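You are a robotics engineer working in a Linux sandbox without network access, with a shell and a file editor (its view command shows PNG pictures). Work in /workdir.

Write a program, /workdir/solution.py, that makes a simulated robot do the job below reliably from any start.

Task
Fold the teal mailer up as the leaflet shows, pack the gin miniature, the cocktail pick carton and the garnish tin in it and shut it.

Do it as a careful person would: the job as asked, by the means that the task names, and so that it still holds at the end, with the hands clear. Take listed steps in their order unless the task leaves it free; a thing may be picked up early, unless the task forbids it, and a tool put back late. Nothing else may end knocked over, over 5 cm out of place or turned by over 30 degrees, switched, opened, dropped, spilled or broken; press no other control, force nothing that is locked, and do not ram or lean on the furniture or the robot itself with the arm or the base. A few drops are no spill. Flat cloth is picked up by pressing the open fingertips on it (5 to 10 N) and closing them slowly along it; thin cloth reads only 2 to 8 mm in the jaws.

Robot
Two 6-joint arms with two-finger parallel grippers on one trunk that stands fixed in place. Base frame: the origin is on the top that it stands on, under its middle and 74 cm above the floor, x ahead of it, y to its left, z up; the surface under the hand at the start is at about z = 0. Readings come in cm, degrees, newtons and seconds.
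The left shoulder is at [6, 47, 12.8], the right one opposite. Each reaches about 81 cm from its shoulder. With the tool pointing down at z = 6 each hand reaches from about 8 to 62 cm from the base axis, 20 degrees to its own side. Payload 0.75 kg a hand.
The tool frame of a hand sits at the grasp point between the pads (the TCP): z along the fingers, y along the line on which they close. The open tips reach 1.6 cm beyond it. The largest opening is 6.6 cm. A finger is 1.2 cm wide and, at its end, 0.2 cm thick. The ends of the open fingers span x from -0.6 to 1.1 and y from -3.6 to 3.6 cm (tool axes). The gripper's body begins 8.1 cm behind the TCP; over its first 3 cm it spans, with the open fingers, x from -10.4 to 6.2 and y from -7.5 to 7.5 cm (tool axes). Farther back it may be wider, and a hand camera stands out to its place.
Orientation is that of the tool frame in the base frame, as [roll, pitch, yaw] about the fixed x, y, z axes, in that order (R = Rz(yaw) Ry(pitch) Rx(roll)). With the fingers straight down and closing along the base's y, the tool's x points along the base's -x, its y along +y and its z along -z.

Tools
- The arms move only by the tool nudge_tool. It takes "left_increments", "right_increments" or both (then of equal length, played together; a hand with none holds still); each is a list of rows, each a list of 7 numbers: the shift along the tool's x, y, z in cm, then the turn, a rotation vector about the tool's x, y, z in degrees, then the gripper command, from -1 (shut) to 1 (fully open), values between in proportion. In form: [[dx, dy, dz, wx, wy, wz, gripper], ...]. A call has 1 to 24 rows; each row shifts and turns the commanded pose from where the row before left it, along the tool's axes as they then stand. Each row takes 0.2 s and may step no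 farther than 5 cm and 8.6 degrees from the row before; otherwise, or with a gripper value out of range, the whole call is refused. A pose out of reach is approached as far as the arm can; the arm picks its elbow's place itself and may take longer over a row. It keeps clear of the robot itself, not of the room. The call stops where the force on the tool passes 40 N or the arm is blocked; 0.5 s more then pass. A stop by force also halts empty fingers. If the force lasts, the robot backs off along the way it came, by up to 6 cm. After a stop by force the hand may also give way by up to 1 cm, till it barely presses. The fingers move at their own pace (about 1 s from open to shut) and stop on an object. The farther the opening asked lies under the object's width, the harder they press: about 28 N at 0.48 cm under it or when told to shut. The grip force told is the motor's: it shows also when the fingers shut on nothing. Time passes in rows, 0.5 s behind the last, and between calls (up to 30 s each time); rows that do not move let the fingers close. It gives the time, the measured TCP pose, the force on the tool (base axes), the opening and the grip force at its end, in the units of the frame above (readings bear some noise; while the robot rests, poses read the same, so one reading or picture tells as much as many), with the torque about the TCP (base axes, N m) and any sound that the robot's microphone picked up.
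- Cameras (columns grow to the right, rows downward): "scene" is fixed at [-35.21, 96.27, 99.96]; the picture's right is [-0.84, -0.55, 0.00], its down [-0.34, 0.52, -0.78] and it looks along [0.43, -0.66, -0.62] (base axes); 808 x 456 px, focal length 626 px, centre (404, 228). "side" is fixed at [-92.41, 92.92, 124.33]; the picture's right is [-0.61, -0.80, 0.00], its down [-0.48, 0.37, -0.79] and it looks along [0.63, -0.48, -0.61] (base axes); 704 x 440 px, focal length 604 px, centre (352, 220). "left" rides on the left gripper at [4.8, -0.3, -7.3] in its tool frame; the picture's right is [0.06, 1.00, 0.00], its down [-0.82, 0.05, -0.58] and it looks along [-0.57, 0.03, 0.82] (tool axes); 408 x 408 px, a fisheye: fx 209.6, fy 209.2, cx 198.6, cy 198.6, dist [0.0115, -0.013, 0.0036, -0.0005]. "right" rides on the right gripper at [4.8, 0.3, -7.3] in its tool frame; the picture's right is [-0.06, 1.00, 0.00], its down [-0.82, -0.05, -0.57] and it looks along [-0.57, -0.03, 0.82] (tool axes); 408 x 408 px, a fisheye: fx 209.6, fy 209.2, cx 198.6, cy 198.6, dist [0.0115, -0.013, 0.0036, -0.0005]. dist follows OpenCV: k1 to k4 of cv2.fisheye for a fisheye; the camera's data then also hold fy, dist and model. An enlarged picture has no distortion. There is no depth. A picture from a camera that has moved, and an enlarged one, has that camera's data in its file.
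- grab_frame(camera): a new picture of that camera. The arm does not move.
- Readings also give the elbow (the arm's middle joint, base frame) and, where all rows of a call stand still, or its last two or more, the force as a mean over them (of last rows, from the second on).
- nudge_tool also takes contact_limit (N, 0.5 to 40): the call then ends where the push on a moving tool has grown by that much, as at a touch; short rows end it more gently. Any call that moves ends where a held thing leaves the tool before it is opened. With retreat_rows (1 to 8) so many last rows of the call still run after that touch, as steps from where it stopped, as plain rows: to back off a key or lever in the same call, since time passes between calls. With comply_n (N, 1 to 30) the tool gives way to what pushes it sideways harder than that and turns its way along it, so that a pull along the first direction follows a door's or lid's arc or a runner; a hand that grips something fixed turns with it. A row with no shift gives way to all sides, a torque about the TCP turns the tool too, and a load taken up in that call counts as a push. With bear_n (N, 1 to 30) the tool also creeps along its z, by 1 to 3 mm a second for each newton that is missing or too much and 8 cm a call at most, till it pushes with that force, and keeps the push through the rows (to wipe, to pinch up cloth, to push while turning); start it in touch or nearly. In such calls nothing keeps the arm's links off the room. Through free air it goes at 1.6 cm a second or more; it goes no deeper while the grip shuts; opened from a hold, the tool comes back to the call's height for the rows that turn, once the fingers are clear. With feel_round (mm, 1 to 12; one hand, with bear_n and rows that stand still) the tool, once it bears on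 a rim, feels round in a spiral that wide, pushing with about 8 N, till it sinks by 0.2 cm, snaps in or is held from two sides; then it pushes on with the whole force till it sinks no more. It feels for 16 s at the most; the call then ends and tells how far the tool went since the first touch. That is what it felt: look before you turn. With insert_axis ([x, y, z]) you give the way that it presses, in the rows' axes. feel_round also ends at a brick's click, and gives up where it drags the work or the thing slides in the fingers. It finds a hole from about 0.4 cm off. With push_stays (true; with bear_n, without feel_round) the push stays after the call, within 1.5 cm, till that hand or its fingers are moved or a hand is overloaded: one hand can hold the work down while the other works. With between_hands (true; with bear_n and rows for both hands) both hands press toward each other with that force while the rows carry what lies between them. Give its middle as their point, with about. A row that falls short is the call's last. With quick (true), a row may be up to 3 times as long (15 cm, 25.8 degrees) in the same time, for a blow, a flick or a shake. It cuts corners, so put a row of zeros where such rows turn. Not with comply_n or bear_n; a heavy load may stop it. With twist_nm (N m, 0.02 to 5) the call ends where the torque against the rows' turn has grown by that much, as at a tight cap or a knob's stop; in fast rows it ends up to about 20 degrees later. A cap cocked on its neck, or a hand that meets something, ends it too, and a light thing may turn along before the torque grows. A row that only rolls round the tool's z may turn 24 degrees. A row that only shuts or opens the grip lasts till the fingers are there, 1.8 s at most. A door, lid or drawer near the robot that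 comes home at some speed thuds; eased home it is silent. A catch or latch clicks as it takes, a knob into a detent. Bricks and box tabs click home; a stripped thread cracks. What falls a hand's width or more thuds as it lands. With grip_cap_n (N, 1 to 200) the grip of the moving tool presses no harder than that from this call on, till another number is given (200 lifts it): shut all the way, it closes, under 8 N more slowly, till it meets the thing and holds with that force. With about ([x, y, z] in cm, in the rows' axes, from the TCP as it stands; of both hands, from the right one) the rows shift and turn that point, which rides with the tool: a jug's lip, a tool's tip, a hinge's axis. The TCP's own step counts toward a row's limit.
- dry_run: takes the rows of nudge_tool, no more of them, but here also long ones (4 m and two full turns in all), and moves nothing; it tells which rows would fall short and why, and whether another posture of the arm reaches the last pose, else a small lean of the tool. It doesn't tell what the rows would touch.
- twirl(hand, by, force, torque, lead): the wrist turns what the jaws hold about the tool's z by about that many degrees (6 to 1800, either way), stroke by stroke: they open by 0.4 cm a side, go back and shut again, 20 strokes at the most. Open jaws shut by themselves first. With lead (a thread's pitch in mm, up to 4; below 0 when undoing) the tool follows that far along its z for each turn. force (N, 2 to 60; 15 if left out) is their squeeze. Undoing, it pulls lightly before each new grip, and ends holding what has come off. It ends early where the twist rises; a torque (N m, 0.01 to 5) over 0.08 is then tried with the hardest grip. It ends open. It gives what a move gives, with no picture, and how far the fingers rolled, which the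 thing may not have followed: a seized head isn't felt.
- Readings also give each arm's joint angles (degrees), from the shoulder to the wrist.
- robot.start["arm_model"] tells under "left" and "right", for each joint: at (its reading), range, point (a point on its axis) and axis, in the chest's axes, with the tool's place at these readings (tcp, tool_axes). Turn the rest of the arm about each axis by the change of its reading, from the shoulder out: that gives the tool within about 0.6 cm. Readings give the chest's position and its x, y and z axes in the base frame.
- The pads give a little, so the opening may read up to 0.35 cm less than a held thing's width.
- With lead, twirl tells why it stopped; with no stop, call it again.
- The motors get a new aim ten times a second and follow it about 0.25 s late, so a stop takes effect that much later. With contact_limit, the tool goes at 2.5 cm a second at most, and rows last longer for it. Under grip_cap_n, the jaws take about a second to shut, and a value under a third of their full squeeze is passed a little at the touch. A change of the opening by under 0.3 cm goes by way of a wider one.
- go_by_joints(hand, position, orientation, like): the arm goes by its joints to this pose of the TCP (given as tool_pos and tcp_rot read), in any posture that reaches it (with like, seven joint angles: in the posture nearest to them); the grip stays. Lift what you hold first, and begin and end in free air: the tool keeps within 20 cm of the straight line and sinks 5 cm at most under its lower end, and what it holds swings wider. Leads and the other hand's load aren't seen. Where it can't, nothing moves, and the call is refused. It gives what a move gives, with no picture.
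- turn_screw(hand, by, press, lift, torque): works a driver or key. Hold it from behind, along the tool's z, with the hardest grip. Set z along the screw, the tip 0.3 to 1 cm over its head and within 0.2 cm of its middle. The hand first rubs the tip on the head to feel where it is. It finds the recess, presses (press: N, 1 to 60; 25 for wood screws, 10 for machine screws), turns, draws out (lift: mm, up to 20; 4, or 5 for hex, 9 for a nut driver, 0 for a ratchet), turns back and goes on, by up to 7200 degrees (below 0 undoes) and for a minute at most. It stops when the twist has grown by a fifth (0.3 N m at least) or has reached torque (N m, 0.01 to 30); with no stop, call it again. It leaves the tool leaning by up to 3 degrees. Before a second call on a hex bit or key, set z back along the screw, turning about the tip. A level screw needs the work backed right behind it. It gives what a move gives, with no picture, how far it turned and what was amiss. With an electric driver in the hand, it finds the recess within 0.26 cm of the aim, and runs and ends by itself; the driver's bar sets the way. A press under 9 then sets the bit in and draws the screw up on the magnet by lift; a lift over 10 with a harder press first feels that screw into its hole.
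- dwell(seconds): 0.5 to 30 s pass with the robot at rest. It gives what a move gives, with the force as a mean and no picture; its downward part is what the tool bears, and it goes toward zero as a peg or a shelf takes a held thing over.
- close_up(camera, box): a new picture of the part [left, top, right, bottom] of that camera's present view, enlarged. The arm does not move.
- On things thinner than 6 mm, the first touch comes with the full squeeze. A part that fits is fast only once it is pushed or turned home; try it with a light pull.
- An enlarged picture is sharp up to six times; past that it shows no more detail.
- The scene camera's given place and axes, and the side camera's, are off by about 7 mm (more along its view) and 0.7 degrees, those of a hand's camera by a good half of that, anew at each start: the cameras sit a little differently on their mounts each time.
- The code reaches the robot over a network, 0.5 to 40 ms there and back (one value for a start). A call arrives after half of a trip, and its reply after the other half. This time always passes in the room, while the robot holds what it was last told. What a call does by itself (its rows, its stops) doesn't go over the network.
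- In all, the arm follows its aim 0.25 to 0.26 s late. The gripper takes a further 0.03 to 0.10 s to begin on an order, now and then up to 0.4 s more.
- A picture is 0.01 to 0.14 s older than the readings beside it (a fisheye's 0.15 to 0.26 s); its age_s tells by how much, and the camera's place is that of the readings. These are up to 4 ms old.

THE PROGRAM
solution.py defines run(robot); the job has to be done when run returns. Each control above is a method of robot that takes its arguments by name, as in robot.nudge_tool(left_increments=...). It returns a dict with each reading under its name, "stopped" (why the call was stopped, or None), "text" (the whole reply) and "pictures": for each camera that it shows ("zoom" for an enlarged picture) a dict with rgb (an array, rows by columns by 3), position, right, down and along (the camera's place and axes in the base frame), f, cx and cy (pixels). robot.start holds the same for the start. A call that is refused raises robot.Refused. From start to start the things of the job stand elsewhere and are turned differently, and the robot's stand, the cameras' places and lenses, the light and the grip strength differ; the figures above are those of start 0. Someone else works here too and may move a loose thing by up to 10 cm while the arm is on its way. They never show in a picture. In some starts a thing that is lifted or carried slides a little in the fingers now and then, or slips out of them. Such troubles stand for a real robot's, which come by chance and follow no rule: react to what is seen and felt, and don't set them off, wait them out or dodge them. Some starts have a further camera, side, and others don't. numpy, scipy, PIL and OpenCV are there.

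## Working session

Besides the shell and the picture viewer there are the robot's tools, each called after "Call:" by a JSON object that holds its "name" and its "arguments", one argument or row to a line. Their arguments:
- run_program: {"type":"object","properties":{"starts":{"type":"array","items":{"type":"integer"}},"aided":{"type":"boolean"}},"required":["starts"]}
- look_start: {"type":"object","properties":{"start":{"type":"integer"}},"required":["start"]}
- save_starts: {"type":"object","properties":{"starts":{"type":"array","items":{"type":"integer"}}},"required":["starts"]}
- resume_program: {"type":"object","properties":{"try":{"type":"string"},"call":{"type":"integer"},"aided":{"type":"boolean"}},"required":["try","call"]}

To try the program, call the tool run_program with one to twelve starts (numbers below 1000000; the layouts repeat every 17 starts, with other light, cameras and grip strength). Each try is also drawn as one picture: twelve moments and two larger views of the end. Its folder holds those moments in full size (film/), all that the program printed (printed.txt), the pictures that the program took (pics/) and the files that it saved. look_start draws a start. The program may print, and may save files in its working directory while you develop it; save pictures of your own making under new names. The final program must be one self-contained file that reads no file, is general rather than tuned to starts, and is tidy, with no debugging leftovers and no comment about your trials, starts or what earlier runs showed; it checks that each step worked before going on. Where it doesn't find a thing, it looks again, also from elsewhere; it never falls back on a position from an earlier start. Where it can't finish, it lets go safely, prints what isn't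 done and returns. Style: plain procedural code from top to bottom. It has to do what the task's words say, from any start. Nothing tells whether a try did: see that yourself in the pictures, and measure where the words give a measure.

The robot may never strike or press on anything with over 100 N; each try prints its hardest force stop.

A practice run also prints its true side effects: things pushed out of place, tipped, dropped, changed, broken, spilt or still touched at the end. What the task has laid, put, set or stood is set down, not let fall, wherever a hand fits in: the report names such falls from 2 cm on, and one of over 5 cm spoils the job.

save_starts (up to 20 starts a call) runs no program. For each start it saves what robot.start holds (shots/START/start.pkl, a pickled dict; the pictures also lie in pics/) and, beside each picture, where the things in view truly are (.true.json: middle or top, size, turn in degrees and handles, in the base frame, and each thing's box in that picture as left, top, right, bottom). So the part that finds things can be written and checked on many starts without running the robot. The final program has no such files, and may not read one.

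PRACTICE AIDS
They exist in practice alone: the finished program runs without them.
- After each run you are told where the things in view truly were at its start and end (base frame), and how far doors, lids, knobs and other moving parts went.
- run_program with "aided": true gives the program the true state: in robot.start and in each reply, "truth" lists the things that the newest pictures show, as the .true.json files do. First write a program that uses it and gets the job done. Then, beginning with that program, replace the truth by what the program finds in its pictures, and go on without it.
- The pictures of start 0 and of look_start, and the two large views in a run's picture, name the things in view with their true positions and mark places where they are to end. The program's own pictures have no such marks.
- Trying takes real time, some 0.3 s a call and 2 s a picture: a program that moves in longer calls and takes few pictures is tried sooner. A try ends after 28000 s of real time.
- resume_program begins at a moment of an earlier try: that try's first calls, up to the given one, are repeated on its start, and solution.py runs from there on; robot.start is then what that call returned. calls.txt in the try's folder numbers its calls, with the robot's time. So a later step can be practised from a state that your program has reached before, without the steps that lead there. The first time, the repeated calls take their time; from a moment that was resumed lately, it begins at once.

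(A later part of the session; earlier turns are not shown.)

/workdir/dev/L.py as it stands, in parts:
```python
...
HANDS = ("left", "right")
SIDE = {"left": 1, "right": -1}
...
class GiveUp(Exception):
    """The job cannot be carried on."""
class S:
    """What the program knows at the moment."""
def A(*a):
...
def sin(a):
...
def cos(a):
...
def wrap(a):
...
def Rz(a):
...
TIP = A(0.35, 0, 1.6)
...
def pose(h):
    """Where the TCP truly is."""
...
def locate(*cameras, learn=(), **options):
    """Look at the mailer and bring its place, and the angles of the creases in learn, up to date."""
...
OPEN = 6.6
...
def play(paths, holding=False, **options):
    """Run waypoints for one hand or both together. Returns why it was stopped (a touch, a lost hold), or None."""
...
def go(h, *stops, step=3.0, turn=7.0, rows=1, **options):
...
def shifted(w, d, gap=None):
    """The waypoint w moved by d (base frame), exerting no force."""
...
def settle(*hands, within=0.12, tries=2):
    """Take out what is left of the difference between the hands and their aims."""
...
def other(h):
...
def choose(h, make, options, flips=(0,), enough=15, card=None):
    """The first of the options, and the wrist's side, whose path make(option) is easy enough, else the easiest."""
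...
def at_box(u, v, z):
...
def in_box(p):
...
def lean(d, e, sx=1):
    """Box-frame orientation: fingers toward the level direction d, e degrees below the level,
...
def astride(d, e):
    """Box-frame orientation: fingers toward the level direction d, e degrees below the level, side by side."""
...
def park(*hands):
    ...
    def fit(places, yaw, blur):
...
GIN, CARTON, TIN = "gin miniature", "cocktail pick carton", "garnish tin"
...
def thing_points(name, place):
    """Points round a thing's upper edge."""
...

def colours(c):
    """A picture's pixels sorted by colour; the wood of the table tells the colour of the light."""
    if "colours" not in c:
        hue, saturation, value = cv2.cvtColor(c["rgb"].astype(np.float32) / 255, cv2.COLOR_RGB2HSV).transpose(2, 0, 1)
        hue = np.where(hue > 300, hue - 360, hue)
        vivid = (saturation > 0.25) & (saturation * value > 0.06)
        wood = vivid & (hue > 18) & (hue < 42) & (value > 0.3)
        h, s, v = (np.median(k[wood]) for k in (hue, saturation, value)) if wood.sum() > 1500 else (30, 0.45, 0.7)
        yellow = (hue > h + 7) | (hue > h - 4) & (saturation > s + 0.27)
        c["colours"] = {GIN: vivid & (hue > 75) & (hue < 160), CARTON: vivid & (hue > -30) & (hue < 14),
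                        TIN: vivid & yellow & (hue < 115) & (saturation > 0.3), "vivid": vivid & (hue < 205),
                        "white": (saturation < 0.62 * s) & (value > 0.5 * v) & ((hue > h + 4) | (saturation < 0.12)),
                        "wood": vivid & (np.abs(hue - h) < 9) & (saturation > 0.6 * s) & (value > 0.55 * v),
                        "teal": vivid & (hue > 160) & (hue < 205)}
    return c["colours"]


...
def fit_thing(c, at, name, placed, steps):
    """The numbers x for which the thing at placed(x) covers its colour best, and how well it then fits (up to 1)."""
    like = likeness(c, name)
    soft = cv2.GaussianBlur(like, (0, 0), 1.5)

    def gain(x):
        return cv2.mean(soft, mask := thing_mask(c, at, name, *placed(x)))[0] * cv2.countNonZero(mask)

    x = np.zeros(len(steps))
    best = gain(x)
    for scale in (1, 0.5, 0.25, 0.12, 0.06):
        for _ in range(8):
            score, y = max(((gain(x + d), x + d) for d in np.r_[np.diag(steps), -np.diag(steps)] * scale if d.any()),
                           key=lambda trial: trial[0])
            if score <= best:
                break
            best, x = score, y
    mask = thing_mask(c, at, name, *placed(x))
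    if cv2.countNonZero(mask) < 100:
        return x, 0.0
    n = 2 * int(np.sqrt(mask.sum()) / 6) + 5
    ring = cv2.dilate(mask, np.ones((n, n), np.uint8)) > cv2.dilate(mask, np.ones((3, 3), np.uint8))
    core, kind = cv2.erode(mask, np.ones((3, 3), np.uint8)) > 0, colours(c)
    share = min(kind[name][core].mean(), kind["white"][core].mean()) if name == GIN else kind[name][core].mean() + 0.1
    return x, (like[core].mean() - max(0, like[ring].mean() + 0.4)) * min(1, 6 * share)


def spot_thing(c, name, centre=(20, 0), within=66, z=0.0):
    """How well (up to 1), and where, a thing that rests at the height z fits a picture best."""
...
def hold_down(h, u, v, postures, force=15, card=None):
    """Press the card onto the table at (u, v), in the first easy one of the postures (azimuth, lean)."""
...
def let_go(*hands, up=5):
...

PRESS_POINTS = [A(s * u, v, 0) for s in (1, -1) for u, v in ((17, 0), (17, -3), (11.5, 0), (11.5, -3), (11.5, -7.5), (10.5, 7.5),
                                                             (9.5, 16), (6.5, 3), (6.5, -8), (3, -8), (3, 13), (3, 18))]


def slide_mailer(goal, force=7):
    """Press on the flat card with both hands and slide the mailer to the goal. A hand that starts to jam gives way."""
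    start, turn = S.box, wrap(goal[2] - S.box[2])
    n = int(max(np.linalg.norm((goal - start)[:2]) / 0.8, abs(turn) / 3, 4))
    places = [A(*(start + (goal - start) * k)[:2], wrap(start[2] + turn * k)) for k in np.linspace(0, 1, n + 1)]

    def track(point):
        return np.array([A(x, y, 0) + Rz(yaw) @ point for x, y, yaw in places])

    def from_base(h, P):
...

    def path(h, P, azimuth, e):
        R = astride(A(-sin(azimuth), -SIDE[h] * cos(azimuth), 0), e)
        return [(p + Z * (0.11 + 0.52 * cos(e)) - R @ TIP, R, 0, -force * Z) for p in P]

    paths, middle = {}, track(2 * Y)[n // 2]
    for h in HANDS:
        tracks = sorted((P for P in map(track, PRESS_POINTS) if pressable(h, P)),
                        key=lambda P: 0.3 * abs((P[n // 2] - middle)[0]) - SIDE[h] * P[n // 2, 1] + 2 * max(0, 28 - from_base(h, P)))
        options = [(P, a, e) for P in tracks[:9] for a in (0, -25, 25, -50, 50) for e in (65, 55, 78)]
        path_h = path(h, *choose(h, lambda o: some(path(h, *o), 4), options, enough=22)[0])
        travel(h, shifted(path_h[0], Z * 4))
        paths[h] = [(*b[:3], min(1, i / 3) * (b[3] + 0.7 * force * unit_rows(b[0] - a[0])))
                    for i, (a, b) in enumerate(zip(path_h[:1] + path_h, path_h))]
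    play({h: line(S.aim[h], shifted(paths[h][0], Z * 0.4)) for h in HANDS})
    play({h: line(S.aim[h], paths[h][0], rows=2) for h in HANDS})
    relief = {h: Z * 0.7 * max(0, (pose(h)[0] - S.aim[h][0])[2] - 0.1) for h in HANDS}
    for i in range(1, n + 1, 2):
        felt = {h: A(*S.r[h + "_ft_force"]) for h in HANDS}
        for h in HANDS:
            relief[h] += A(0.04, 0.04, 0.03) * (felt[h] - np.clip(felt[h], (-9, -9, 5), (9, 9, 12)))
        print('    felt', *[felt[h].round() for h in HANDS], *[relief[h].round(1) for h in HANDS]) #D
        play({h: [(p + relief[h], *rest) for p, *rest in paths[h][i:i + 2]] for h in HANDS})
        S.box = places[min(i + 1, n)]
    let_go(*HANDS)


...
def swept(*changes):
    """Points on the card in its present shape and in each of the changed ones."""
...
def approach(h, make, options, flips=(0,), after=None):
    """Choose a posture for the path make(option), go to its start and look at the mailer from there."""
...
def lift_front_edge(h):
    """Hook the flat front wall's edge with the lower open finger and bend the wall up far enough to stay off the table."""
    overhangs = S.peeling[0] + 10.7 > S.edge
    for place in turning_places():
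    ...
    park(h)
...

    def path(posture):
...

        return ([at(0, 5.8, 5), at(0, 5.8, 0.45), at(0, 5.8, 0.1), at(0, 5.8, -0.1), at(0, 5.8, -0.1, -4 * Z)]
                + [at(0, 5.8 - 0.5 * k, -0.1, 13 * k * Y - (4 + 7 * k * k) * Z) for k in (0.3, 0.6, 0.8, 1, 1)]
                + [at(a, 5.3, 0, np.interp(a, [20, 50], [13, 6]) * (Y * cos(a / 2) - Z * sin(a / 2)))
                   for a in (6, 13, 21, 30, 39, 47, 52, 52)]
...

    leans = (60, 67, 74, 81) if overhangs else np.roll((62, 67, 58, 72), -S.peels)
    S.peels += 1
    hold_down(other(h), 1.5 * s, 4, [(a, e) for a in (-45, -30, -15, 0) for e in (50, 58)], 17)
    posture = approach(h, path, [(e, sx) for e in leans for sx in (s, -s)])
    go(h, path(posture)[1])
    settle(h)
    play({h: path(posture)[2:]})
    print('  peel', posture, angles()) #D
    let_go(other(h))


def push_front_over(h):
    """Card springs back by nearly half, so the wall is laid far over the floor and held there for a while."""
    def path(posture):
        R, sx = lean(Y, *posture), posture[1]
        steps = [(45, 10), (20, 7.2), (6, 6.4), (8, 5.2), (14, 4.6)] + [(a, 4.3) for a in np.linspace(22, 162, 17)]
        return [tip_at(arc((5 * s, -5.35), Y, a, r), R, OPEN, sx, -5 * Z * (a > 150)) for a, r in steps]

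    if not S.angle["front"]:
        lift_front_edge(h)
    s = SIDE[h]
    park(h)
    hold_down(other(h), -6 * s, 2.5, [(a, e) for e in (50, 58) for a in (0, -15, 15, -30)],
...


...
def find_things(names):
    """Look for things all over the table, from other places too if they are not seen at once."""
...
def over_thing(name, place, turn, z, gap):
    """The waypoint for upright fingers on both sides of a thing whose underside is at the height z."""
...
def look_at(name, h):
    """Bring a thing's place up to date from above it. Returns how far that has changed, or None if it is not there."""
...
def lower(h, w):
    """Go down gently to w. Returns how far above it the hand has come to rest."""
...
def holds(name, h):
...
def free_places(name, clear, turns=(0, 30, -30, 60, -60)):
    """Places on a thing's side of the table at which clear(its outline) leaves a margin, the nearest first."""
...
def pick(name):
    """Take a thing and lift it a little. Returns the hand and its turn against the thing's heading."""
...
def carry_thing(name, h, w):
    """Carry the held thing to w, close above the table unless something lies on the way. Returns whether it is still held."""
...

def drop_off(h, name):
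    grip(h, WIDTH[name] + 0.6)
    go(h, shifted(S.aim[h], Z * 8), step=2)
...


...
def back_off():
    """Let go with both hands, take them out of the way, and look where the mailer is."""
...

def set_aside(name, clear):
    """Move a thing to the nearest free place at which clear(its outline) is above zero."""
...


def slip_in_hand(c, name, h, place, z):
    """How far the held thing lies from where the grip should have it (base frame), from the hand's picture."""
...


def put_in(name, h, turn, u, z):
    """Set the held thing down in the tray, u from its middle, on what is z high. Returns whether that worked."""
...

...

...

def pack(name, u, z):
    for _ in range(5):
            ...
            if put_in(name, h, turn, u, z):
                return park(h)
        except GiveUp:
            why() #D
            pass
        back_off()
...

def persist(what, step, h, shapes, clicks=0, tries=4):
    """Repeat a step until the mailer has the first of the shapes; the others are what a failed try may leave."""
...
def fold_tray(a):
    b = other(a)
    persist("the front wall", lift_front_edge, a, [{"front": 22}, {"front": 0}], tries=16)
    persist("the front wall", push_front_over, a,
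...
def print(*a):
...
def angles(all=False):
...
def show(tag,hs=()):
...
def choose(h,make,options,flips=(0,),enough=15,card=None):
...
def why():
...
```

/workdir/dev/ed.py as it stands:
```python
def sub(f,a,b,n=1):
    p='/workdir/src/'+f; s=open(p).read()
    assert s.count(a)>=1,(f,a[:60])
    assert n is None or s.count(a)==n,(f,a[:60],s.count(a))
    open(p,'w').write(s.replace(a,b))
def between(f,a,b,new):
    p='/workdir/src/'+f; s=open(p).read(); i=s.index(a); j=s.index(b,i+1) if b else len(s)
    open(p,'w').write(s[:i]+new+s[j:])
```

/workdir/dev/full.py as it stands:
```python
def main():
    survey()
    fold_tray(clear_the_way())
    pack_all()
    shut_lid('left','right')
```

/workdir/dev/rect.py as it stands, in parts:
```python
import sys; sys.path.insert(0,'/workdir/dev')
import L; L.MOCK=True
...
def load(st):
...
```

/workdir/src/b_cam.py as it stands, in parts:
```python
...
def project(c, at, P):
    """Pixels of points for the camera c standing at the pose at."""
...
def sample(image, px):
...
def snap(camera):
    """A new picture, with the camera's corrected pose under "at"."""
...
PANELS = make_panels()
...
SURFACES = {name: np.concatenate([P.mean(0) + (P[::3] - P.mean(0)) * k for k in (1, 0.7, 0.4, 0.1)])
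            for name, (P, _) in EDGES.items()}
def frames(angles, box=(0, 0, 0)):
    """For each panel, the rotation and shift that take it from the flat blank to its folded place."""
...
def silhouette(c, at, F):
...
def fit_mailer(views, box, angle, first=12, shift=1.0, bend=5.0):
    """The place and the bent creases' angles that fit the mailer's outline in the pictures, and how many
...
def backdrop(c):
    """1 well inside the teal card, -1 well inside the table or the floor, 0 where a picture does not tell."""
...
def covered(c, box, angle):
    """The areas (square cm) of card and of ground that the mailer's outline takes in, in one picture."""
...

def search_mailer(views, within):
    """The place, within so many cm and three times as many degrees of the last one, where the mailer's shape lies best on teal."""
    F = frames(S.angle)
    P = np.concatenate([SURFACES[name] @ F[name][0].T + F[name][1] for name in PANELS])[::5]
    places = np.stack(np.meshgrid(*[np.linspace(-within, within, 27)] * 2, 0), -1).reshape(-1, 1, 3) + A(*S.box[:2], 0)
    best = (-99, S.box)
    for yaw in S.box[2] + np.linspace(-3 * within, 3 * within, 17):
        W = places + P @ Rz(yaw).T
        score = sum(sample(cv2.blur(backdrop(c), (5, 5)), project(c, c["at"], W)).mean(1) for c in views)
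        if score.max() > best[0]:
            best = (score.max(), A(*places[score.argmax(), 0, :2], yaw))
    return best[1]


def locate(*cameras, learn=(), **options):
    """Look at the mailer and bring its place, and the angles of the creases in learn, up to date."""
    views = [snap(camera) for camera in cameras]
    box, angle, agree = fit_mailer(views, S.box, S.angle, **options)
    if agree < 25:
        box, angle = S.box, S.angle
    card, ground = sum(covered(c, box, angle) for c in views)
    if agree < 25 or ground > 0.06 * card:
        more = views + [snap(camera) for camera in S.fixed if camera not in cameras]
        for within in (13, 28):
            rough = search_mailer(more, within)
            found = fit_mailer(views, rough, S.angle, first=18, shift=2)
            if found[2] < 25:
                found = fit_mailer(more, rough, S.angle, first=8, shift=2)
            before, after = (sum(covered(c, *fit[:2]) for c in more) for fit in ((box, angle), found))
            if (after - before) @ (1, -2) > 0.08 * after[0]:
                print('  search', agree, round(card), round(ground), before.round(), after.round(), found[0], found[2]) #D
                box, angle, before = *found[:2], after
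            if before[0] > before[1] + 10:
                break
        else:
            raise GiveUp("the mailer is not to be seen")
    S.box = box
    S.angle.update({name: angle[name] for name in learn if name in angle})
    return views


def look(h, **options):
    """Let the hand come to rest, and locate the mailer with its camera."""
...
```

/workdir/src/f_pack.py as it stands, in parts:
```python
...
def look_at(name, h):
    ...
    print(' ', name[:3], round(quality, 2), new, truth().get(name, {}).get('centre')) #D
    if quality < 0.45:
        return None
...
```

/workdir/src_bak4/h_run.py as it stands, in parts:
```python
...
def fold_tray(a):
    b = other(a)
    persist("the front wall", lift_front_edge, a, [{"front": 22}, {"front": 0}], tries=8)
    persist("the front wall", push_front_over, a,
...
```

View /workdir/pics/m.png

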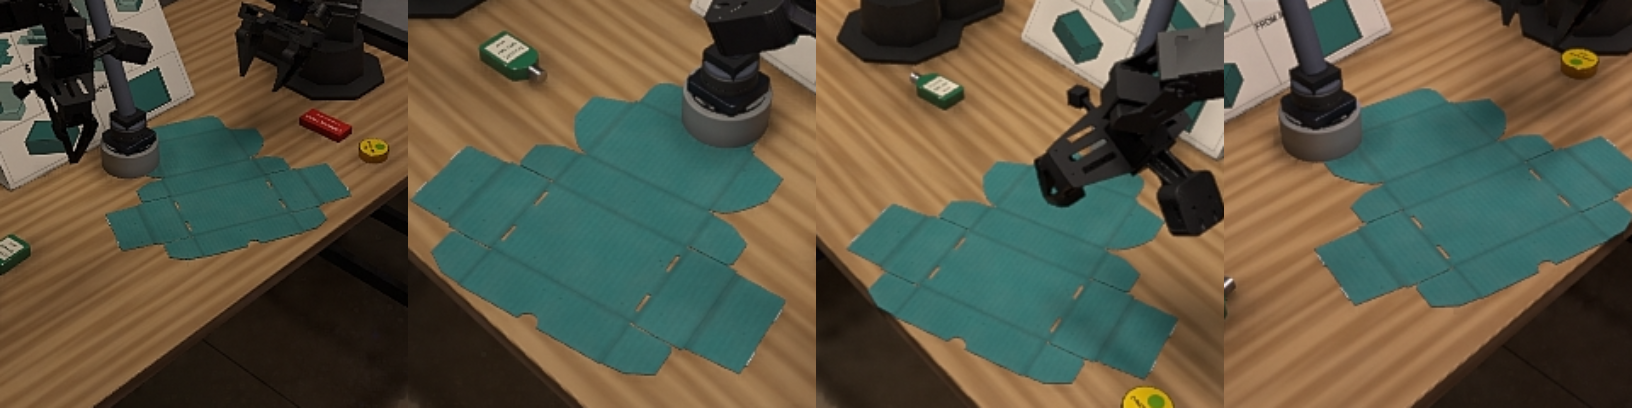

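```bash
cd /workdir; cat > /tmp/jumps.py <<'EOF'
import sys,pickle,glob,os; import numpy as np
for d in sorted(sum([glob.glob(f'/workdir/runs/{p}*') for p in sys.argv[1:]],[])):
    if not os.path.exists(d+'/data.pkl'): continue
    D=pickle.load(open(d+'/data.pkl','rb')); last={}; out=[]
    for tag,c,T,poses,box,ang in D:
        for k in('teal mailer','gin miniature','cocktail pick carton','garnish tin'):
            if k in T:
                p=np.array(T[k]['centre'][:2])
                if k in last and np.linalg.norm(p-last[k][0])>3:
                    a,b=last[k][1],tag
                    if k=='teal mailer':
                        if np.linalg.norm(p-box[:2])>4 and box[0]<90: out.append(f'M {last[k][0]}->{p} y{last[k][2]}->{T[k]["yaw"]} @{b[:45]}')
                    elif not('put_in' in b or 'put_in' in a or ('set_aside' in b and 'pick' not in b)): out.append(f'{k[:3]} {last[k][0]}->{p} @{b[:45]}')
                last[k]=(p,tag,T[k].get('yaw'))
    if out: print(os.path.basename(d),*out,sep='\n    ')
EOF
python3 /tmp/jumps.py 064 065 071 072 | cut -c1-150; grep -l "left the tool" runs/07[12]*/log.txt; grep -h "slip " runs/07[12]*/log.txt | awk '{print $0}' | sort | uniq | awk '{gsub(/[\[\]]/," "); if ($2>0.3||$2<-0.3) print}' | head
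```

```text
064_start10
    coc [18.9 35.3]->[14.9 28.3] @364 left look_at<pick<pack<pack_all
064_start15
    M [22.7 25. ]->[20.2 18.5] y93.0->91.0 @105 left inspect<place_blank<lift_front_edge
    M [20.2 18.5]->[25.5  4.2] y91.0->80.0 @125 left inspect<place_blank<lift_front_edge
    coc [12.7 60.5]->[17.8 54.5] @436 left look_at<pick<pack<pack_all
    coc [17.8 54.5]->[25.8 45.6] @449 left look_at<pick<pack<pack_all
064_start2
    gin [  5.4 -31.6]->[ 11.7 -27.6] @353 right look_at<pick<pack<pack_all
064_start3
    coc [12.7 31.3]->[19.  28.4] @336 left look_at<pick<pack<pack_all
    M [28.9  0.7]->[32.8  1.2] y85.0->91.0 @496 left back_off<persist<shut_lid
    gin [28.  -2.1]->[32.6 -1.8] @496 left back_off<persist<shut_lid
    coc [28.8  3.9]->[32.1  4.4] @496 left back_off<persist<shut_lid
    gar [28.3  3.6]->[31.4  4. ] @496 left back_off<persist<shut_lid
    M [35.8  1.3]->[28.   9.3] y82.0->142.0 @548 right inspect<check_shape<persist
    gin [35.4 -1.6]->[28.7  7.1] @548 right inspect<check_shape<persist
    coc [35.9  4.6]->[43.3 39.4] @548 right inspect<check_shape<persist
    gar [35.1  4.4]->[176.3 -30.3] @548 right inspect<check_shape<persist
    gar [176.3 -30.3]->[176.  -33.7] @549 scene inspect<check_shape<persist
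    gar [175.8 -34.6]->[164.1 -56.2] @551 scene check_shape<persist<shut_lid
064_start4
    gar [ 7.7 33.7]->[ 9.2 27.9] @404 left look_at<pick<pack<pack_all
064_start8
    coc [17.8 33.8]->[21.6 29.9] @397 left look_at<pick<pack<pack_all
    gar [22.1 43.2]->[26.3 37.8] @433 left look_at<pick<pack<pack_all
064_start9
    M [25.5 -0.1]->[ 31.  -14.5] y90.0->74.0 @385 left put_in<pack<pack_all
065_start11
    gar [20.1 25.2]->[15.6 22.7] @51 left look_at<pick<set_aside<clear_the_way
    coc [ 4.9 29.5]->[16.8 30.1] @361 left look_at<pick<pack<pack_all
065_start13
    gar [11.5 34.1]->[11.6 27.8] @365 left look_at<pick<pack<pack_all
065_start3
    coc [12.7 31.3]->[18.9 30.2] @333 left look_at<pick<pack<pack_all
065_start5
    gin [ 28.1 -30.2]->[ 26.  -34.9] @362 right look_at<pick<pack<pack_all
    gar [18.1 36.9]->[24.5 35.7] @431 left look_at<pick<pack<pack_all
065_start9
    gar [16.2 33.3]->[19.9 27.5] @428 left look_at<pick<pack<pack_all
071_start1010
    gar [29.8 32.3]->[24.  32.8] @406 left look_at<pick<pack<pack_all
071_start1015
    gin [  4.1 -30.8]->[  4.3 -21.4] @350 right look_at<pick<pack<pack_all
    gar [ 7.9 32.2]->[ 4.6 24.3] @417 left look_at<pick<pack<pack_all
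071_start1017
    gar [13.5 35.1]->[18.7 28. ] @453 left look_at<pick<pack<pack_all
071_start1018
    coc [12.7 60.5]->[24.2 47.1] @401 left look_at<pick<pack<pack_all
072_start1004
    M [17.1 10.3]->[12.2 15.6] y54.0->61.0 @251 left back_off<persist<fold_tray
072_start1005
    gin [  5.4 -31.6]->[ 11.8 -25.8] @426 right look_at<pick<pack<pack_all
072_start1014
    coc [ 4.9 29.5]->[12.7 24.4] @369 left look_at<pick<pack<pack_all
    gin [26.  -6.4]->[25.  -2.8] @408 left look_at<pick<pack<pack_all
    coc [26.3 -0.6]->[25.2  3. ] @408 left look_at<pick<pack<pack_all
072_start2001
    gin [  4.1 -30.8]->[  4.6 -21.5] @369 right look_at<pick<pack<pack_all
    gar [ 7.9 32.2]->[ 4.7 24.1] @433 left look_at<pick<pack<pack_all
072_start2002
    coc [24.9 30.1]->[26.1 34.6] @350 left look_at<pick<pack<pack_all
    gar [11.5 34.1]->[11.7 26. ] @392 left look_at<pick<pack<pack_all
072_start2003
    M [26.1  0.4]->[26.2  8.7] y89.0->90.0 @376 right put_in<pack<pack_all
    gin [25.5  5.8]->[25.9 -2.5] @423 left look_at<pick<pack<pack_all
072_start2004
    M [25.9 -0.6]->[24.4  7.6] y91.0->101.0 @360 right put_in<pack<pack_all
    M [24.4  7.6]->[13.7 15.1] y101.0->129.0 @370 right put_in<pack<pack_all
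    M [12.4 17. ]->[13.6 23. ] y133.0->157.0 @397 left back_off<pack<pack_all
072_start2009
    coc [12.7 31.4]->[19.5 28.2] @339 left look_at<pick<pack<pack_all
072_start2012
    gin [ 10.7 -24. ]->[ 18.3 -19.4] @380 right look_at<pick<pack<pack_all
072_start2015
    coc [ 1.8 22.1]->[-1.  17.6] @440 left look_at<pick<pack<pack_all
    coc [-1.  17.6]->[-3.5 13.7] @444 left look_at<pick<pack<pack_all
    gar [16.2 33.3]->[23.5 29.6] @482 left look_at<pick<pack<pack_all
runs/071_start1010/log.txt
  slip   0.56  0.3  -5.    0.56
  slip   0.78  0.64 -2.    0.58
  slip  -0.31 -0.02  1.    0.68
  slip  0.44 0.07 8.36  0.63
  slip  0.97 0.07 3.52  0.56
```

```bash
cd /workdir; cat > /tmp/e.py <<'EOF'
import sys; sys.path.insert(0,'/workdir/dev')
from ed import *
# A slide
between('e_fold.py','PRESS_POINTS =','def slide_mailer','''PRESS_POINTS = [A(s * u, v, 0) for s in (1, -1) for u, v in (
    (17, 3), (17, 0), (17, -3), (11.5, 3), (11.5, 0), (11.5, -3), (11.5, -7.5), (10.5, 7.5), (9.5, 16), (6.5, 3), (6.5, -8), (3, -8),
    (3, 13), (3, 18))]


''')
sub('e_fold.py','''    def path(h, P, azimuth, e):
        R = astride(A(-sin''','''    def overrun(P):
        """How far the finger passes the safe part of the card if the card follows it less than half the way."""
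        x, y, yaw = places[2 * n // 5]
        u, v, _ = Rz(yaw).T @ (P[-1] - A(x, y, 0))
        return max(0, min(max(abs(u) - 18.5, abs(v) - 4), max(abs(u) - 7, -9.5 - v, v - 24)))

    def path(h, P, azimuth, e):
        R = astride(A(-sin''')
sub('e_fold.py','''key=lambda P: 0.3 * abs((P[n // 2] - middle)[0]) - SIDE[h] * P[n // 2, 1] + 2 * max(0, 28 - from_base(h, P)))''',
'''key=lambda P: 0.3 * abs((P[n // 2] - middle)[0]) - SIDE[h] * P[n // 2, 1]
                        + 2 * max(0, 28 - from_base(h, P)) + 2.5 * overrun(P))''')
sub('e_fold.py','for P in tracks[:9]','for P in tracks[:12]')
sub('e_fold.py','''        play({h: [(p + relief[h], *rest) for p, *rest in paths[h][i:i + 2]] for h in HANDS})
''','''        if play({h: [(p + relief[h], *rest) for p, *rest in paths[h][i:i + 2]] for h in HANDS}, contact_limit=20):
            break
''')
sub('e_fold.py','''    for _ in range(8):
        off = A(*(goal''','''    for _ in range(10):
        off = A(*(goal''')
# B peel
between('e_fold.py','    leans = (60, 67, 74, 81) if','def push_front_over','''    hold_down(other(h), 1.5 * s, 4, [(a, e) for a in (-45, -30, -15, 0) for e in (50, 58)], 17)
    for _ in range(6):
        leans = (60, 67, 74, 81) if overhangs else np.roll((62, 72, 67, 59, 76), -S.peels)
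        S.peels += 1
        posture = approach(h, path, [(e, sx) for e in leans for sx in (s, -s)])
        go(h, path(posture)[1])
        settle(h)
        play({h: path(posture)[2:12]})
        p, R = pose(h)
        hooked = overhangs or in_box(p + R @ (TIP + Y * posture[1] * OPEN / 2))[1] < -9.85
        print('  hook', posture, in_box(p + R @ (TIP + Y * posture[1] * OPEN / 2)), angles()) #D
        if hooked:
            play({h: path(posture)[12:]})
            break
        go(h, shifted(S.aim[h], Z * 3))
    print('  peel', posture, angles()) #D
    let_go(other(h))


''')
sub('e_fold.py','''    """Hook the flat front wall's edge with the lower open finger and bend the wall up far enough to stay off the table."""''',
'''    """Hook the flat front wall's edge with the lower open finger and bend the wall up far enough to stay off the table.
    A finger that loses the edge runs on over the card, and then tries again at another lean."""''')
sub('e_fold.py','13 * k * Y - (4 + 7 * k * k) * Z','14 * k * Y - (4 + 7 * k * k) * Z')
sub('e_fold.py','np.interp(a, [20, 50], [13, 6])','np.interp(a, [20, 50], [14, 6])')
sub('h_run.py','[{"front": 22}, {"front": 0}], tries=16)','[{"front": 22}, {"front": 0}], tries=8)')
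sub('h_run.py','shapes, clicks=0, tries=4)','shapes, clicks=0, tries=5)')
# C put back
between('f_pack.py','def set_aside','def slip_in_hand','''def set_down(name, h, turn, clear):
    """Carry the held thing to the nearest free place at which clear(its outline) is above zero, and leave it there."""
    spot = choose(h, lambda p: [over_thing(name, p, turn, z, OPEN) for z in (0, 8)], free_places(name, clear)[:40])[0]
    if carry_thing(name, h, over_thing(name, spot, turn, 1.3, 0)):
        lower(h, over_thing(name, spot, turn, -0.1, 0))
        S.place[name] = spot
    drop_off(h, name)


def set_aside(name, clear):
    for _ in range(5):
        try:
            h, turn = pick(name)
            set_down(name, h, turn, clear)
            if look_at(name, h) is None:
                find_things([name])
        except GiveUp:
            why() #D
            back_off()
            find_things([name])
        if clear(thing_points(name, S.place[name])) > 0:
            return
    raise GiveUp("the %s could not be moved out of the way" % name)


''')
between('f_pack.py','def put_in','    drop_off(h, name)\n    quality','''def tray_stays(h):
    """Look at the mailer with the hand's camera. Returns the picture, or None if the mailer is no longer where it was."""
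    expected = S.box
    try:
        c = locate(h)[0]
    except GiveUp:
        return None
    if np.abs((S.box - expected) / (2.5, 2.5, 8)).max() < 1:
        return c
    S.box = expected
    return None


def put_in(name, h, turn, u, z):
    """Set the held thing down in the tray, u from its middle, on what is z high. Returns whether that worked."""
    s = SIDE[h]

    def spot(u):
        return A(*at_box(u, 0.25, 0)[:2], S.box[2] - 90 - turn)

    def over(u, z, slip=0.0):
        return shifted(over_thing(name, spot(u), turn, z, 0), -slip)

    if not (carry_thing(name, h, over(22 * s, 2.0)) and tray_stays(other(h))):
        return False
    if go(h, over(19 * s, 6.8), over(u, 6.8), holding=True):
        return False
    for _ in range(3):
        settle(h)
        meant = spot(u)
        c = tray_stays(h)
        if not (c and holds(name, h)):
            return False
        slip = slip_in_hand(c, name, h, meant, 6.8)
        go(h, over(u, 5.8, slip))
        settle(h)
        if lower(h, over(u, z - 0.1, slip)) < 1.1:
            break
        show('blocked', [h]) #D
        go(h, over(u, 6.8), step=1.5)
    else:
        return False
''')
sub('f_pack.py','''def pack(name, u, z):''','''def put_back(name, h, turn):
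    """Take the held thing away from the mailer and lay it on the table again."""
    u, v, _ = in_box(S.aim[h][0])
    if not go(h, shifted(S.aim[h], at_box(26 * SIDE[h], v, 0) - at_box(u, v, 0)), holding=True):
        locate(*HANDS, first=18, shift=2)
        card = np.r_[swept()[:, :2], [S.box[:2]]]
        set_down(name, h, turn, lambda P: min(cdist(P[:, :2], card).min() - 4, np.abs(P[:, 1]).min() - 22))


def pack(name, u, z):''')
sub('f_pack.py','''                return park(h)
''','''                return park(h)
            if holds(name, h):
                put_back(name, h, turn)
''')
# D label
sub('d_things.py','''def colours(c):''','''def enclosed(mask):
    """The convex hulls of a mask's solid patches."""
    hulls, joined = np.zeros(mask.shape, np.uint8), cv2.morphologyEx(np.uint8(mask), cv2.MORPH_CLOSE, np.ones((7, 7), np.uint8))
    for outline in cv2.findContours(joined, cv2.RETR_EXTERNAL, cv2.CHAIN_APPROX_SIMPLE)[0]:
        hull = cv2.convexHull(outline)
        if cv2.contourArea(outline) > max(60, 0.25 * cv2.contourArea(hull)):
            cv2.fillConvexPoly(hulls, hull, 1)
    return hulls > 0


def colours(c):''')
sub('d_things.py','''                        "teal": vivid & (hue > 160) & (hue < 205)}
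''','''                        "teal": vivid & (hue > 160) & (hue < 205)}
        c["colours"]["white"] |= enclosed(c["colours"][GIN]) & (saturation < 0.3) & (value > 0.2 * v)
''')
EOF
python3 /tmp/e.py; cp dev/L.py /tmp/L_old.py; python3 dev/mk.py dev/full.py; cat > /tmp/gq.py <<'EOF'
import sys; sys.path.insert(0,'/workdir/dev')
from rect import *
from builtins import print
import L
res=[]
for d in sorted(glob.glob('/workdir/runs/07[12]*')):
    D=pickle.load(open(d+'/data.pkl','rb')); k=0
    for tag,c,T,poses,box,ang in D:
        if ('look_at' in tag or 'find_things' in tag) and GIN in T:
            g=A(*T[GIN]['centre'][:2],T[GIN]['yaw']); 
            if 'look_at' in tag and np.linalg.norm(poses[tag.split()[1]][0][:2]-g[:2])>4: continue
            if 'find_things' in tag and int(tag.split()[0])>70: continue
            k+=1
            if k>9: continue
            c={a:b for a,b in c.items() if a not in('colours','teal','backdrop')}
            q,p=spot_thing(c,GIN,g,14) if 'look_at' in tag else spot_thing(c,GIN)
            res.append(('look' if 'look_at' in tag else 'find',round(q,2),round(float(np.linalg.norm((p-g)[:2])),1),round(abs(wrap(p[2]-g[2]-90))),d[-4:]))
for kind in('look','find'):
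    R=sorted(r for r in res if r[0]==kind); print(kind,len(R),' '.join(f'{r[1]}/{r[2]}/{r[3]}' for r in R[:34]))
    print(' bad',[r for r in R if r[1]>0.45 and (r[2]>2 or r[3]>20)])
EOF
python3 /tmp/gq.py
```

```text
look 74 0.44999998807907104/0.7/3 0.5/0.3/1 0.5299999713897705/0.9/0 0.5799999833106995/0.7/3 0.5799999833106995/0.8/2 0.6299999952316284/0.4/0 0.6700000166893005/0.1/2 0.6800000071525574/0.6/1 0.699999988079071/0.6/1 0.7099999785423279/0.4/1 0.7099999785423279/0.7/1 0.7200000286102295/0.3/1 0.7200000286102295/0.4/2 0.7200000286102295/0.5/1 0.7300000190734863/1.0/1 0.7400000095367432/0.4/1 0.7400000095367432/0.6/0 0.75/0.4/1 0.75/0.7/1 0.75/0.8/1 0.7599999904632568/0.1/1 0.7599999904632568/0.3/1 0.7599999904632568/0.6/0 0.7699999809265137/0.2/1 0.7699999809265137/0.5/0 0.7799999713897705/0.2/0 0.7799999713897705/0.3/0 0.7799999713897705/0.4/1 0.7799999713897705/0.5/1 0.7799999713897705/0.5/1 0.7799999713897705/0.7/0 0.7900000214576721/0.1/0 0.7900000214576721/0.3/1 0.7900000214576721/0.4/0
 bad []
find 80 -0.31/71.1/52 -0.2199999988079071/85.0/114 -0.08/28.5/169 0.0/25.0/79 0.0/30.3/23 0.0/40.1/128 0.0/41.3/91 0.0/43.5/114 0.0/43.7/118 0.0/45.6/139 0.0/47.0/174 0.0/55.0/114 0.0/57.8/71 0.0/75.7/64 0.04/5.5/117 0.11/27.8/23 0.12/1.7/143 0.29/0.5/3 0.36/0.9/19 0.36/42.7/160 0.4399999976158142/3.5/173 0.47999998927116394/1.3/23 0.51/0.2/0 0.5299999713897705/2.2/171 0.58/0.4/0 0.6000000238418579/0.5/6 0.6100000143051147/1.1/11 0.6100000143051147/1.7/11 0.6200000047683716/0.6/8 0.6299999952316284/0.6/4 0.6299999952316284/0.7/3 0.6399999856948853/0.9/7 0.6499999761581421/0.1/3 0.6499999761581421/0.5/2
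 bad [('find', np.float32(0.48), 1.3, 23, '1017'), ('find', np.float32(0.53), 2.2, 171, '2013'), ('find', np.float32(0.65), 1.9, 170, '1018'), ('find', np.float32(0.67), 1.3, 169, '1018'), ('find', np.float32(0.68), 1.8, 174, '2002'), ('find', np.float32(0.7), 2.2, 178, '1014'), ('find', np.float32(0.73), 1.4, 169, '2009'), ('find', np.float32(0.73), 2.1, 176, '2004'), ('find', np.float32(0.73), 4.6, 159, '2001')]
```

```bash
cd /workdir; cat > /tmp/ts.py <<'EOF'
import sys; sys.path.insert(0,'/workdir/dev')
from rect import *
from builtins import print
import L,time
L.print=lambda *a:None
rng=np.random.default_rng(int(sys.argv[1])); bad=0; N=0; t0=time.time()
for d in sorted(glob.glob('/workdir/runs/07[12]*'))[int(sys.argv[1])%2::2]:
    D=pickle.load(open(d+'/data.pkl','rb')); St=pickle.load(open(d+'/states.pkl','rb'))
    groups=[]
    for i,e in enumerate(D[:-1]):
        tag=e[0]; n=int(tag.split()[0]); cam=tag.split()[1]
        if cam in HANDS and D[i+1][0].split()[1]=='scene' and int(D[i+1][0].split()[0])==n+1 and ('check_shape' in tag or 'put_in' in tag):
            g=[e,D[i+1]]+([D[i+2]] if i+2<len(D) and D[i+2][0].split()[1]=='side' else []); groups.append(g)
    for gi in rng.permutation(len(groups))[:5]:
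        g=groups[gi]; n=int(g[-1][0].split()[0]); st=pickle.loads(St[min(n+1,max(St))])
        for k,v in st.items(): setattr(S,k,v)
        m=g[0][2].get('teal mailer')
        if not m: continue
        true=A(*m['centre'][:2],m['yaw'])
        if np.linalg.norm((true-S.box)[:2])>1.8: continue
        true=S.box.copy(); pics={e[0].split()[1]:e[1] for e in g}; h=g[0][0].split()[1]
        blank={**pics[h],'rgb':pics[h]['rgb']*0}; [blank.pop(k,None) for k in('teal','colours','backdrop')]
        L.snap=lambda cam: {k:v for k,v in pics.get(cam,blank).items() if k not in('backdrop','colours')}
        a=rng.uniform(0,360); r=rng.uniform(3,10); S.box=true+A(r*cos(a),r*sin(a),rng.uniform(-20,20)); prior=S.box
        try: L.locate(h); err=S.box-true
        except GiveUp: err=A(99,0,0)
        N+=1
        if np.linalg.norm(err[:2])>1.2 or abs(wrap(err[2]))>5: bad+=1; print(d[-4:],g[0][0][:40],(prior-true).round(),err.round(1))
print(bad,'of',N,round(time.time()-t0))
EOF
(python3 /tmp/ts.py 0 > /tmp/a0 & python3 /tmp/ts.py 1 > /tmp/a1; wait); cat /tmp/a0 /tmp/a1
```

```text
1003 399 left inspect<check_shape<persist [-5. -6. -4.] [-2.9 -5.4 -1. ]
1004 375 left inspect<check_shape<persist [-2. -2.  9.] [-1.1 -1.6  8.8]
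1014 193 right inspect<check_shape<persist [ -4.  -2. -10.] [-2.1 -0.9 -7.4]
2001 348 right inspect<check_shape<persist [ 4. -1. 15.] [-1.2  0.7 20.9]
2003 308 right inspect<check_shape<persist [-6.  8. -7.] [-8.5  4.3 29.8]
2003 291 right inspect<check_shape<persist [ 4.  8. 12.] [-6.8  5.3 38.3]
2003 260 right inspect<check_shape<persist [5. 6. 9.] [-6.6  5.3 37.6]
2013 388 left inspect<check_shape<persist [ 3.  2. 15.] [-1.6  0.4 -7.9]
8 of 45 37
1004 507 left inspect<check_shape<persist [ 1. -5. -2.] [ 0.7 -4.2 -1.7]
1010 390 left put_in<pack<pack_all [ 4. -6.  0.] [-2.3  0.  -0.2]
1021 464 left inspect<check_shape<persist [ -3.   3. -12.] [-1.4  0.2 -2.8]
1005 286 left inspect<check_shape<persist [  1.  -7. -14.] [ -0.5  -5.  -13.8]
2002 309 left inspect<check_shape<persist [ -4.   5. -15.] [-12.7   3.6  20.8]
2002 293 left inspect<check_shape<persist [ 2. -7. 14.] [-3.7  6.2 49.8]
2002 263 right inspect<check_shape<persist [-1. -7. -8.] [-7.3  4.9 34.1]
2004 121 left inspect<check_shape<persist [ -3.  -6. -14.] [ -1.9  -4.6 -15.2]
2004 272 right inspect<check_shape<persist [ 4. -1.  0.] [-6.5  5.3 37.7]
9 of 54 42
```

```bash
cd /workdir; cat > /tmp/e.py <<'EOF'
import sys; sys.path.insert(0,'/workdir/dev')
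from ed import *
between('b_cam.py','def search_mailer','def look(h','''def search_mailer(views, within):
    """The place, within so many cm and three times as many degrees of the last one, where the mailer's shape lies best on teal."""
    def merit(box):
        return sum(covered(c, box, S.angle) for c in views) @ (1, -1)

    F, yaws = frames(S.angle), S.box[2] + np.linspace(-3 * within, 3 * within, 13)
    P = np.concatenate([SURFACES[name] @ F[name][0].T + F[name][1] for name in PANELS])
    places = np.stack(np.meshgrid(*[np.linspace(-within, within, 21)] * 2, 0), -1).reshape(-1, 1, 3) + A(*S.box[:2], 0)
    scores = np.zeros((len(yaws), len(places)))
    for c in views:
        cell, soft = 2.5 * c["f"] / np.linalg.norm(c["at"][0] - at_box(0, 0, 3)), cv2.blur(backdrop(c), (5, 5))
        spread = P[np.unique(project(c, c["at"], P @ Rz(S.box[2]).T + at_box(0, 0, 0)) // cell, axis=0, return_index=True)[1]]
        scores += [sample(soft, project(c, c["at"], places + spread @ Rz(yaw).T)).sum(1) for yaw in yaws]
    box = max([S.box] + [A(*places[row.argmax(), 0, :2], yaw) for row, yaw in zip(scores, yaws)], key=merit)
    for step in (1, 1, 1, 0.5, 0.5):
        box = max(box + step * np.r_[[np.zeros(3)], np.diag([1, 1, 4]), -np.diag([1, 1, 4])], key=merit)
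    return box


def stray_card(c, box, angle):
    """The area (square cm) of card that a picture shows beside the mailer's outline."""
    scale = np.linalg.norm(c["at"][0] - A(*box[:2], 3)) / c["f"]
    away = scale * cv2.distanceTransform(np.uint8(silhouette(c, c["at"], frames(angle, box)) == 0), cv2.DIST_L2, 3)
    return ((backdrop(c) > 0) & (away > 0.5) & (away < 8)).sum() * scale ** 2


def locate(*cameras, learn=(), **options):
    """Look at the mailer and bring its place, and the angles of the creases in learn, up to date.
    If its outline does not fit where it was, it is searched for with all cameras."""
    views = [snap(camera) for camera in cameras]
    box, angle, agree = fit_mailer(views, S.box, S.angle, **options)
    if agree < 25:
        box, angle = S.box, S.angle
    card, ground = sum(covered(c, box, angle) for c in views)
    if agree < 25 or ground + sum(stray_card(c, box, angle) for c in views) > 0.07 * card:
        more = views + [snap(camera) for camera in (*HANDS, *S.fixed) if camera not in cameras]
        for within in (13, 28):
            rough = search_mailer(more, within)
            found = fit_mailer(views, rough, S.angle, first=12, shift=1)
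            if found[2] < 25:
                found = fit_mailer(more, rough, S.angle, first=5, shift=1)
            before, after = (sum(covered(c, *fit[:2]) for c in more) for fit in ((box, angle), found))
            print('  doubt', agree, round(card), round(ground), before.round(), after.round(), (found[0] - box).round(1)) #D
            if (after - before) @ (1, -2) > 0.05 * after[0]:
                print('  search', agree, round(card), round(ground), before.round(), after.round(), found[0], found[2]) #D
                box, angle, before = *found[:2], after
            if before[0] > before[1] + 10:
                break
        else:
            raise GiveUp("the mailer is not to be seen")
    S.box = box
    S.angle.update({name: angle[name] for name in learn if name in angle})
    return views


''')
sub('f_pack.py','    if quality < 0.45:','    if quality < 0.35:')
EOF
python3 /tmp/e.py; python3 dev/mk.py dev/full.py; (python3 /tmp/ts.py 0 > /tmp/a0 & python3 /tmp/ts.py 1 > /tmp/a1; wait); cat /tmp/a0 /tmp/a1
```

```text
0 of 45 27
0 of 54 33
```

```bash
cd /workdir; cat > /tmp/ts2.py <<'EOF'
import sys; sys.path.insert(0,'/workdir/dev')
from rect import *
from builtins import print
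import L,time,collections
msgs=[]; L.print=lambda *a:msgs.append(a[0])
cnt=collections.Counter(); trig=collections.Counter()
for d in sorted(glob.glob('/workdir/runs/072*'))[int(sys.argv[1])%2::2]:
    D=pickle.load(open(d+'/data.pkl','rb')); St=pickle.load(open(d+'/states.pkl','rb'))
    for i,e in enumerate(D[:-2]):
        tag=e[0]; n=int(tag.split()[0]); h=tag.split()[1]; what=tag.split()[2]
        if h not in HANDS or not what.startswith(('inspect','approach','put_in','bend_tuck','close_lid')) or n not in St: continue
        st=pickle.loads(St[n]); 
        for k,v in st.items(): setattr(S,k,v)
        rec=S.box.copy(); S.box=e[4]; S.angle=dict(e[5])
        pics={h:e[1]}
        for j in(1,2):
            if D[i+j][0].split()[1] in('scene','side') and int(D[i+j][0].split()[0])==n+j: pics[D[i+j][0].split()[1]]=D[i+j][1]
        blank={**pics[h],'rgb':pics[h]['rgb']*0}; [blank.pop(k,None) for k in('teal','colours','backdrop')]
        L.snap=lambda cam: {k:v for k,v in pics.get(cam,blank).items() if k not in('backdrop','colours')}
        msgs.clear(); key='<'.join(what.split('<')[:2]); cnt[key]+=1
        try: L.locate(h,**({'first':24,'shift':3} if 'place_blank' in what else {})); err=S.box-rec
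        except GiveUp: err=A(99,0,0)
        if msgs: trig[key]+=1
        if np.linalg.norm(err[:2])>0.6 or abs(wrap(err[2]))>3:
            m=e[2].get('teal mailer',{}); print(d[-4:],tag[:50],len(pics),err.round(1),'new',S.box.round(1),m.get('centre'),m.get('yaw'))
print({k:f'{trig[k]}/{cnt[k]}' for k in cnt})
EOF
(python3 /tmp/ts2.py 0 > /tmp/a0 & python3 /tmp/ts2.py 1 > /tmp/a1; wait); cat /tmp/a0 /tmp/a1
```

```text
1014 516 left close_lid<persist<shut_lid 1 [ -2.7  -5.1 -27.1] new [23.2 -4.8 61.5] [25.5, 0.1, 0.1] 89.0
2001 378 left put_in<pack<pack_all 3 [ 0.6 -0.3  0.6] new [25.1 -0.8 92.6] [25.3, 0.0, 0.1] 92.0
2001 543 left close_lid<persist<shut_lid 1 [ -1.  -10.2  -6.1] new [24.2 -9.9 83.2] [25.7, 0.5, 0.1] 89.0
2003 376 right put_in<pack<pack_all 3 [-0.1  8.5  0.5] new [25.6  8.9 90. ] [26.2, 8.7, 0.1] 90.0
2009 477 left close_lid<persist<shut_lid 1 [ -1.  -10.2  -7.2] new [ 26.1 -10.   82.1] [26.7, 0.5, 0.1] 90.0
2013 569 left close_lid<persist<shut_lid 1 [  4.1  -6.3 -35.4] new [29.3 -6.5 54.4] [25.9, -0.6, 0.1] 89.0
2013 583 left close_lid<persist<shut_lid 1 [ 0.3 -7.  14.2] new [ 25.9  -7.1 102.9] [26.2, -0.5, 0.1] 90.0
{'inspect<place_blank': '0/23', 'inspect<check_shape': '4/76', 'approach<lift_front_edge': '0/9', 'approach<push_front_over': '0/9', 'approach<take_front_wall': '1/27', 'approach<fold_back_ear': '0/10', 'approach<fold_front_ear': '0/10', 'approach<raise_side': '0/10', 'approach<roll_inner_wall': '0/10', 'put_in<pack': '6/40', 'inspect<shut_lid': '0/4', 'bend_tuck<persist': '0/4', 'close_lid<persist': '5/16'}
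1005 581 left close_lid<persist<shut_lid 1 [-1.6 -7.6 -1.7] new [25.7 -7.6 85.7] [26.9, 0.4, 0.1] 88.0
1020 462 right put_in<pack<pack_all 1 [-5.2 10.  43.8] new [ 21.4  10.1 137.6] [25.8, -0.1, 0.1] 93.0
1020 583 left close_lid<persist<shut_lid 1 [-0.  -5.7 -4.9] new [27.1 -6.6 92. ] [26.6, -0.2, 0.1] 96.0
2002 330 left put_in<pack<pack_all 3 [ 0.3 -0.6 -0.4] new [25.1  0.8 90.2] [24.8, 1.2, 0.1] 91.0
2002 498 left close_lid<persist<shut_lid 1 [-0.3 -5.8 -1.3] new [25.7 -4.6 89.6] [25.5, 1.3, 0.1] 90.0
2004 360 right put_in<pack<pack_all 3 [-1.3  8.   9.8] new [ 24.4   7.7 101.4] [24.4, 7.6, 0.1] 101.0
2004 370 right put_in<pack<pack_all 3 [-1.1  6.  -9.5] new [ 14.5  15.6 126.1] [13.7, 15.1, 0.1] 129.0
2004 388 left approach<take_front_wall<hold_wall 3 [  3.9  -0.1 -59.3] new [ 11.6  17.6 160.7] [12.4, 17.0, 0.1] 133.0
2012 552 left close_lid<persist<shut_lid 1 [-1.  -5.4 -2.7] new [25.7 -5.6 84.7] [26.8, -0.1, 0.1] 87.0
2015 590 left close_lid<persist<shut_lid 1 [ -2.5  -5.9 -24.1] new [24.3 -6.7 63.9] [26.1, -1.0, 0.1] 88.0
{'inspect<check_shape': '0/87', 'inspect<place_blank': '0/20', 'approach<lift_front_edge': '0/6', 'approach<push_front_over': '0/6', 'approach<take_front_wall': '1/30', 'approach<fold_back_ear': '0/12', 'approach<fold_front_ear': '0/12', 'approach<raise_side': '0/12', 'approach<roll_inner_wall': '1/12', 'put_in<pack': '9/48', 'inspect<shut_lid': '0/5', 'bend_tuck<persist': '1/5', 'close_lid<persist': '5/20'}
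```

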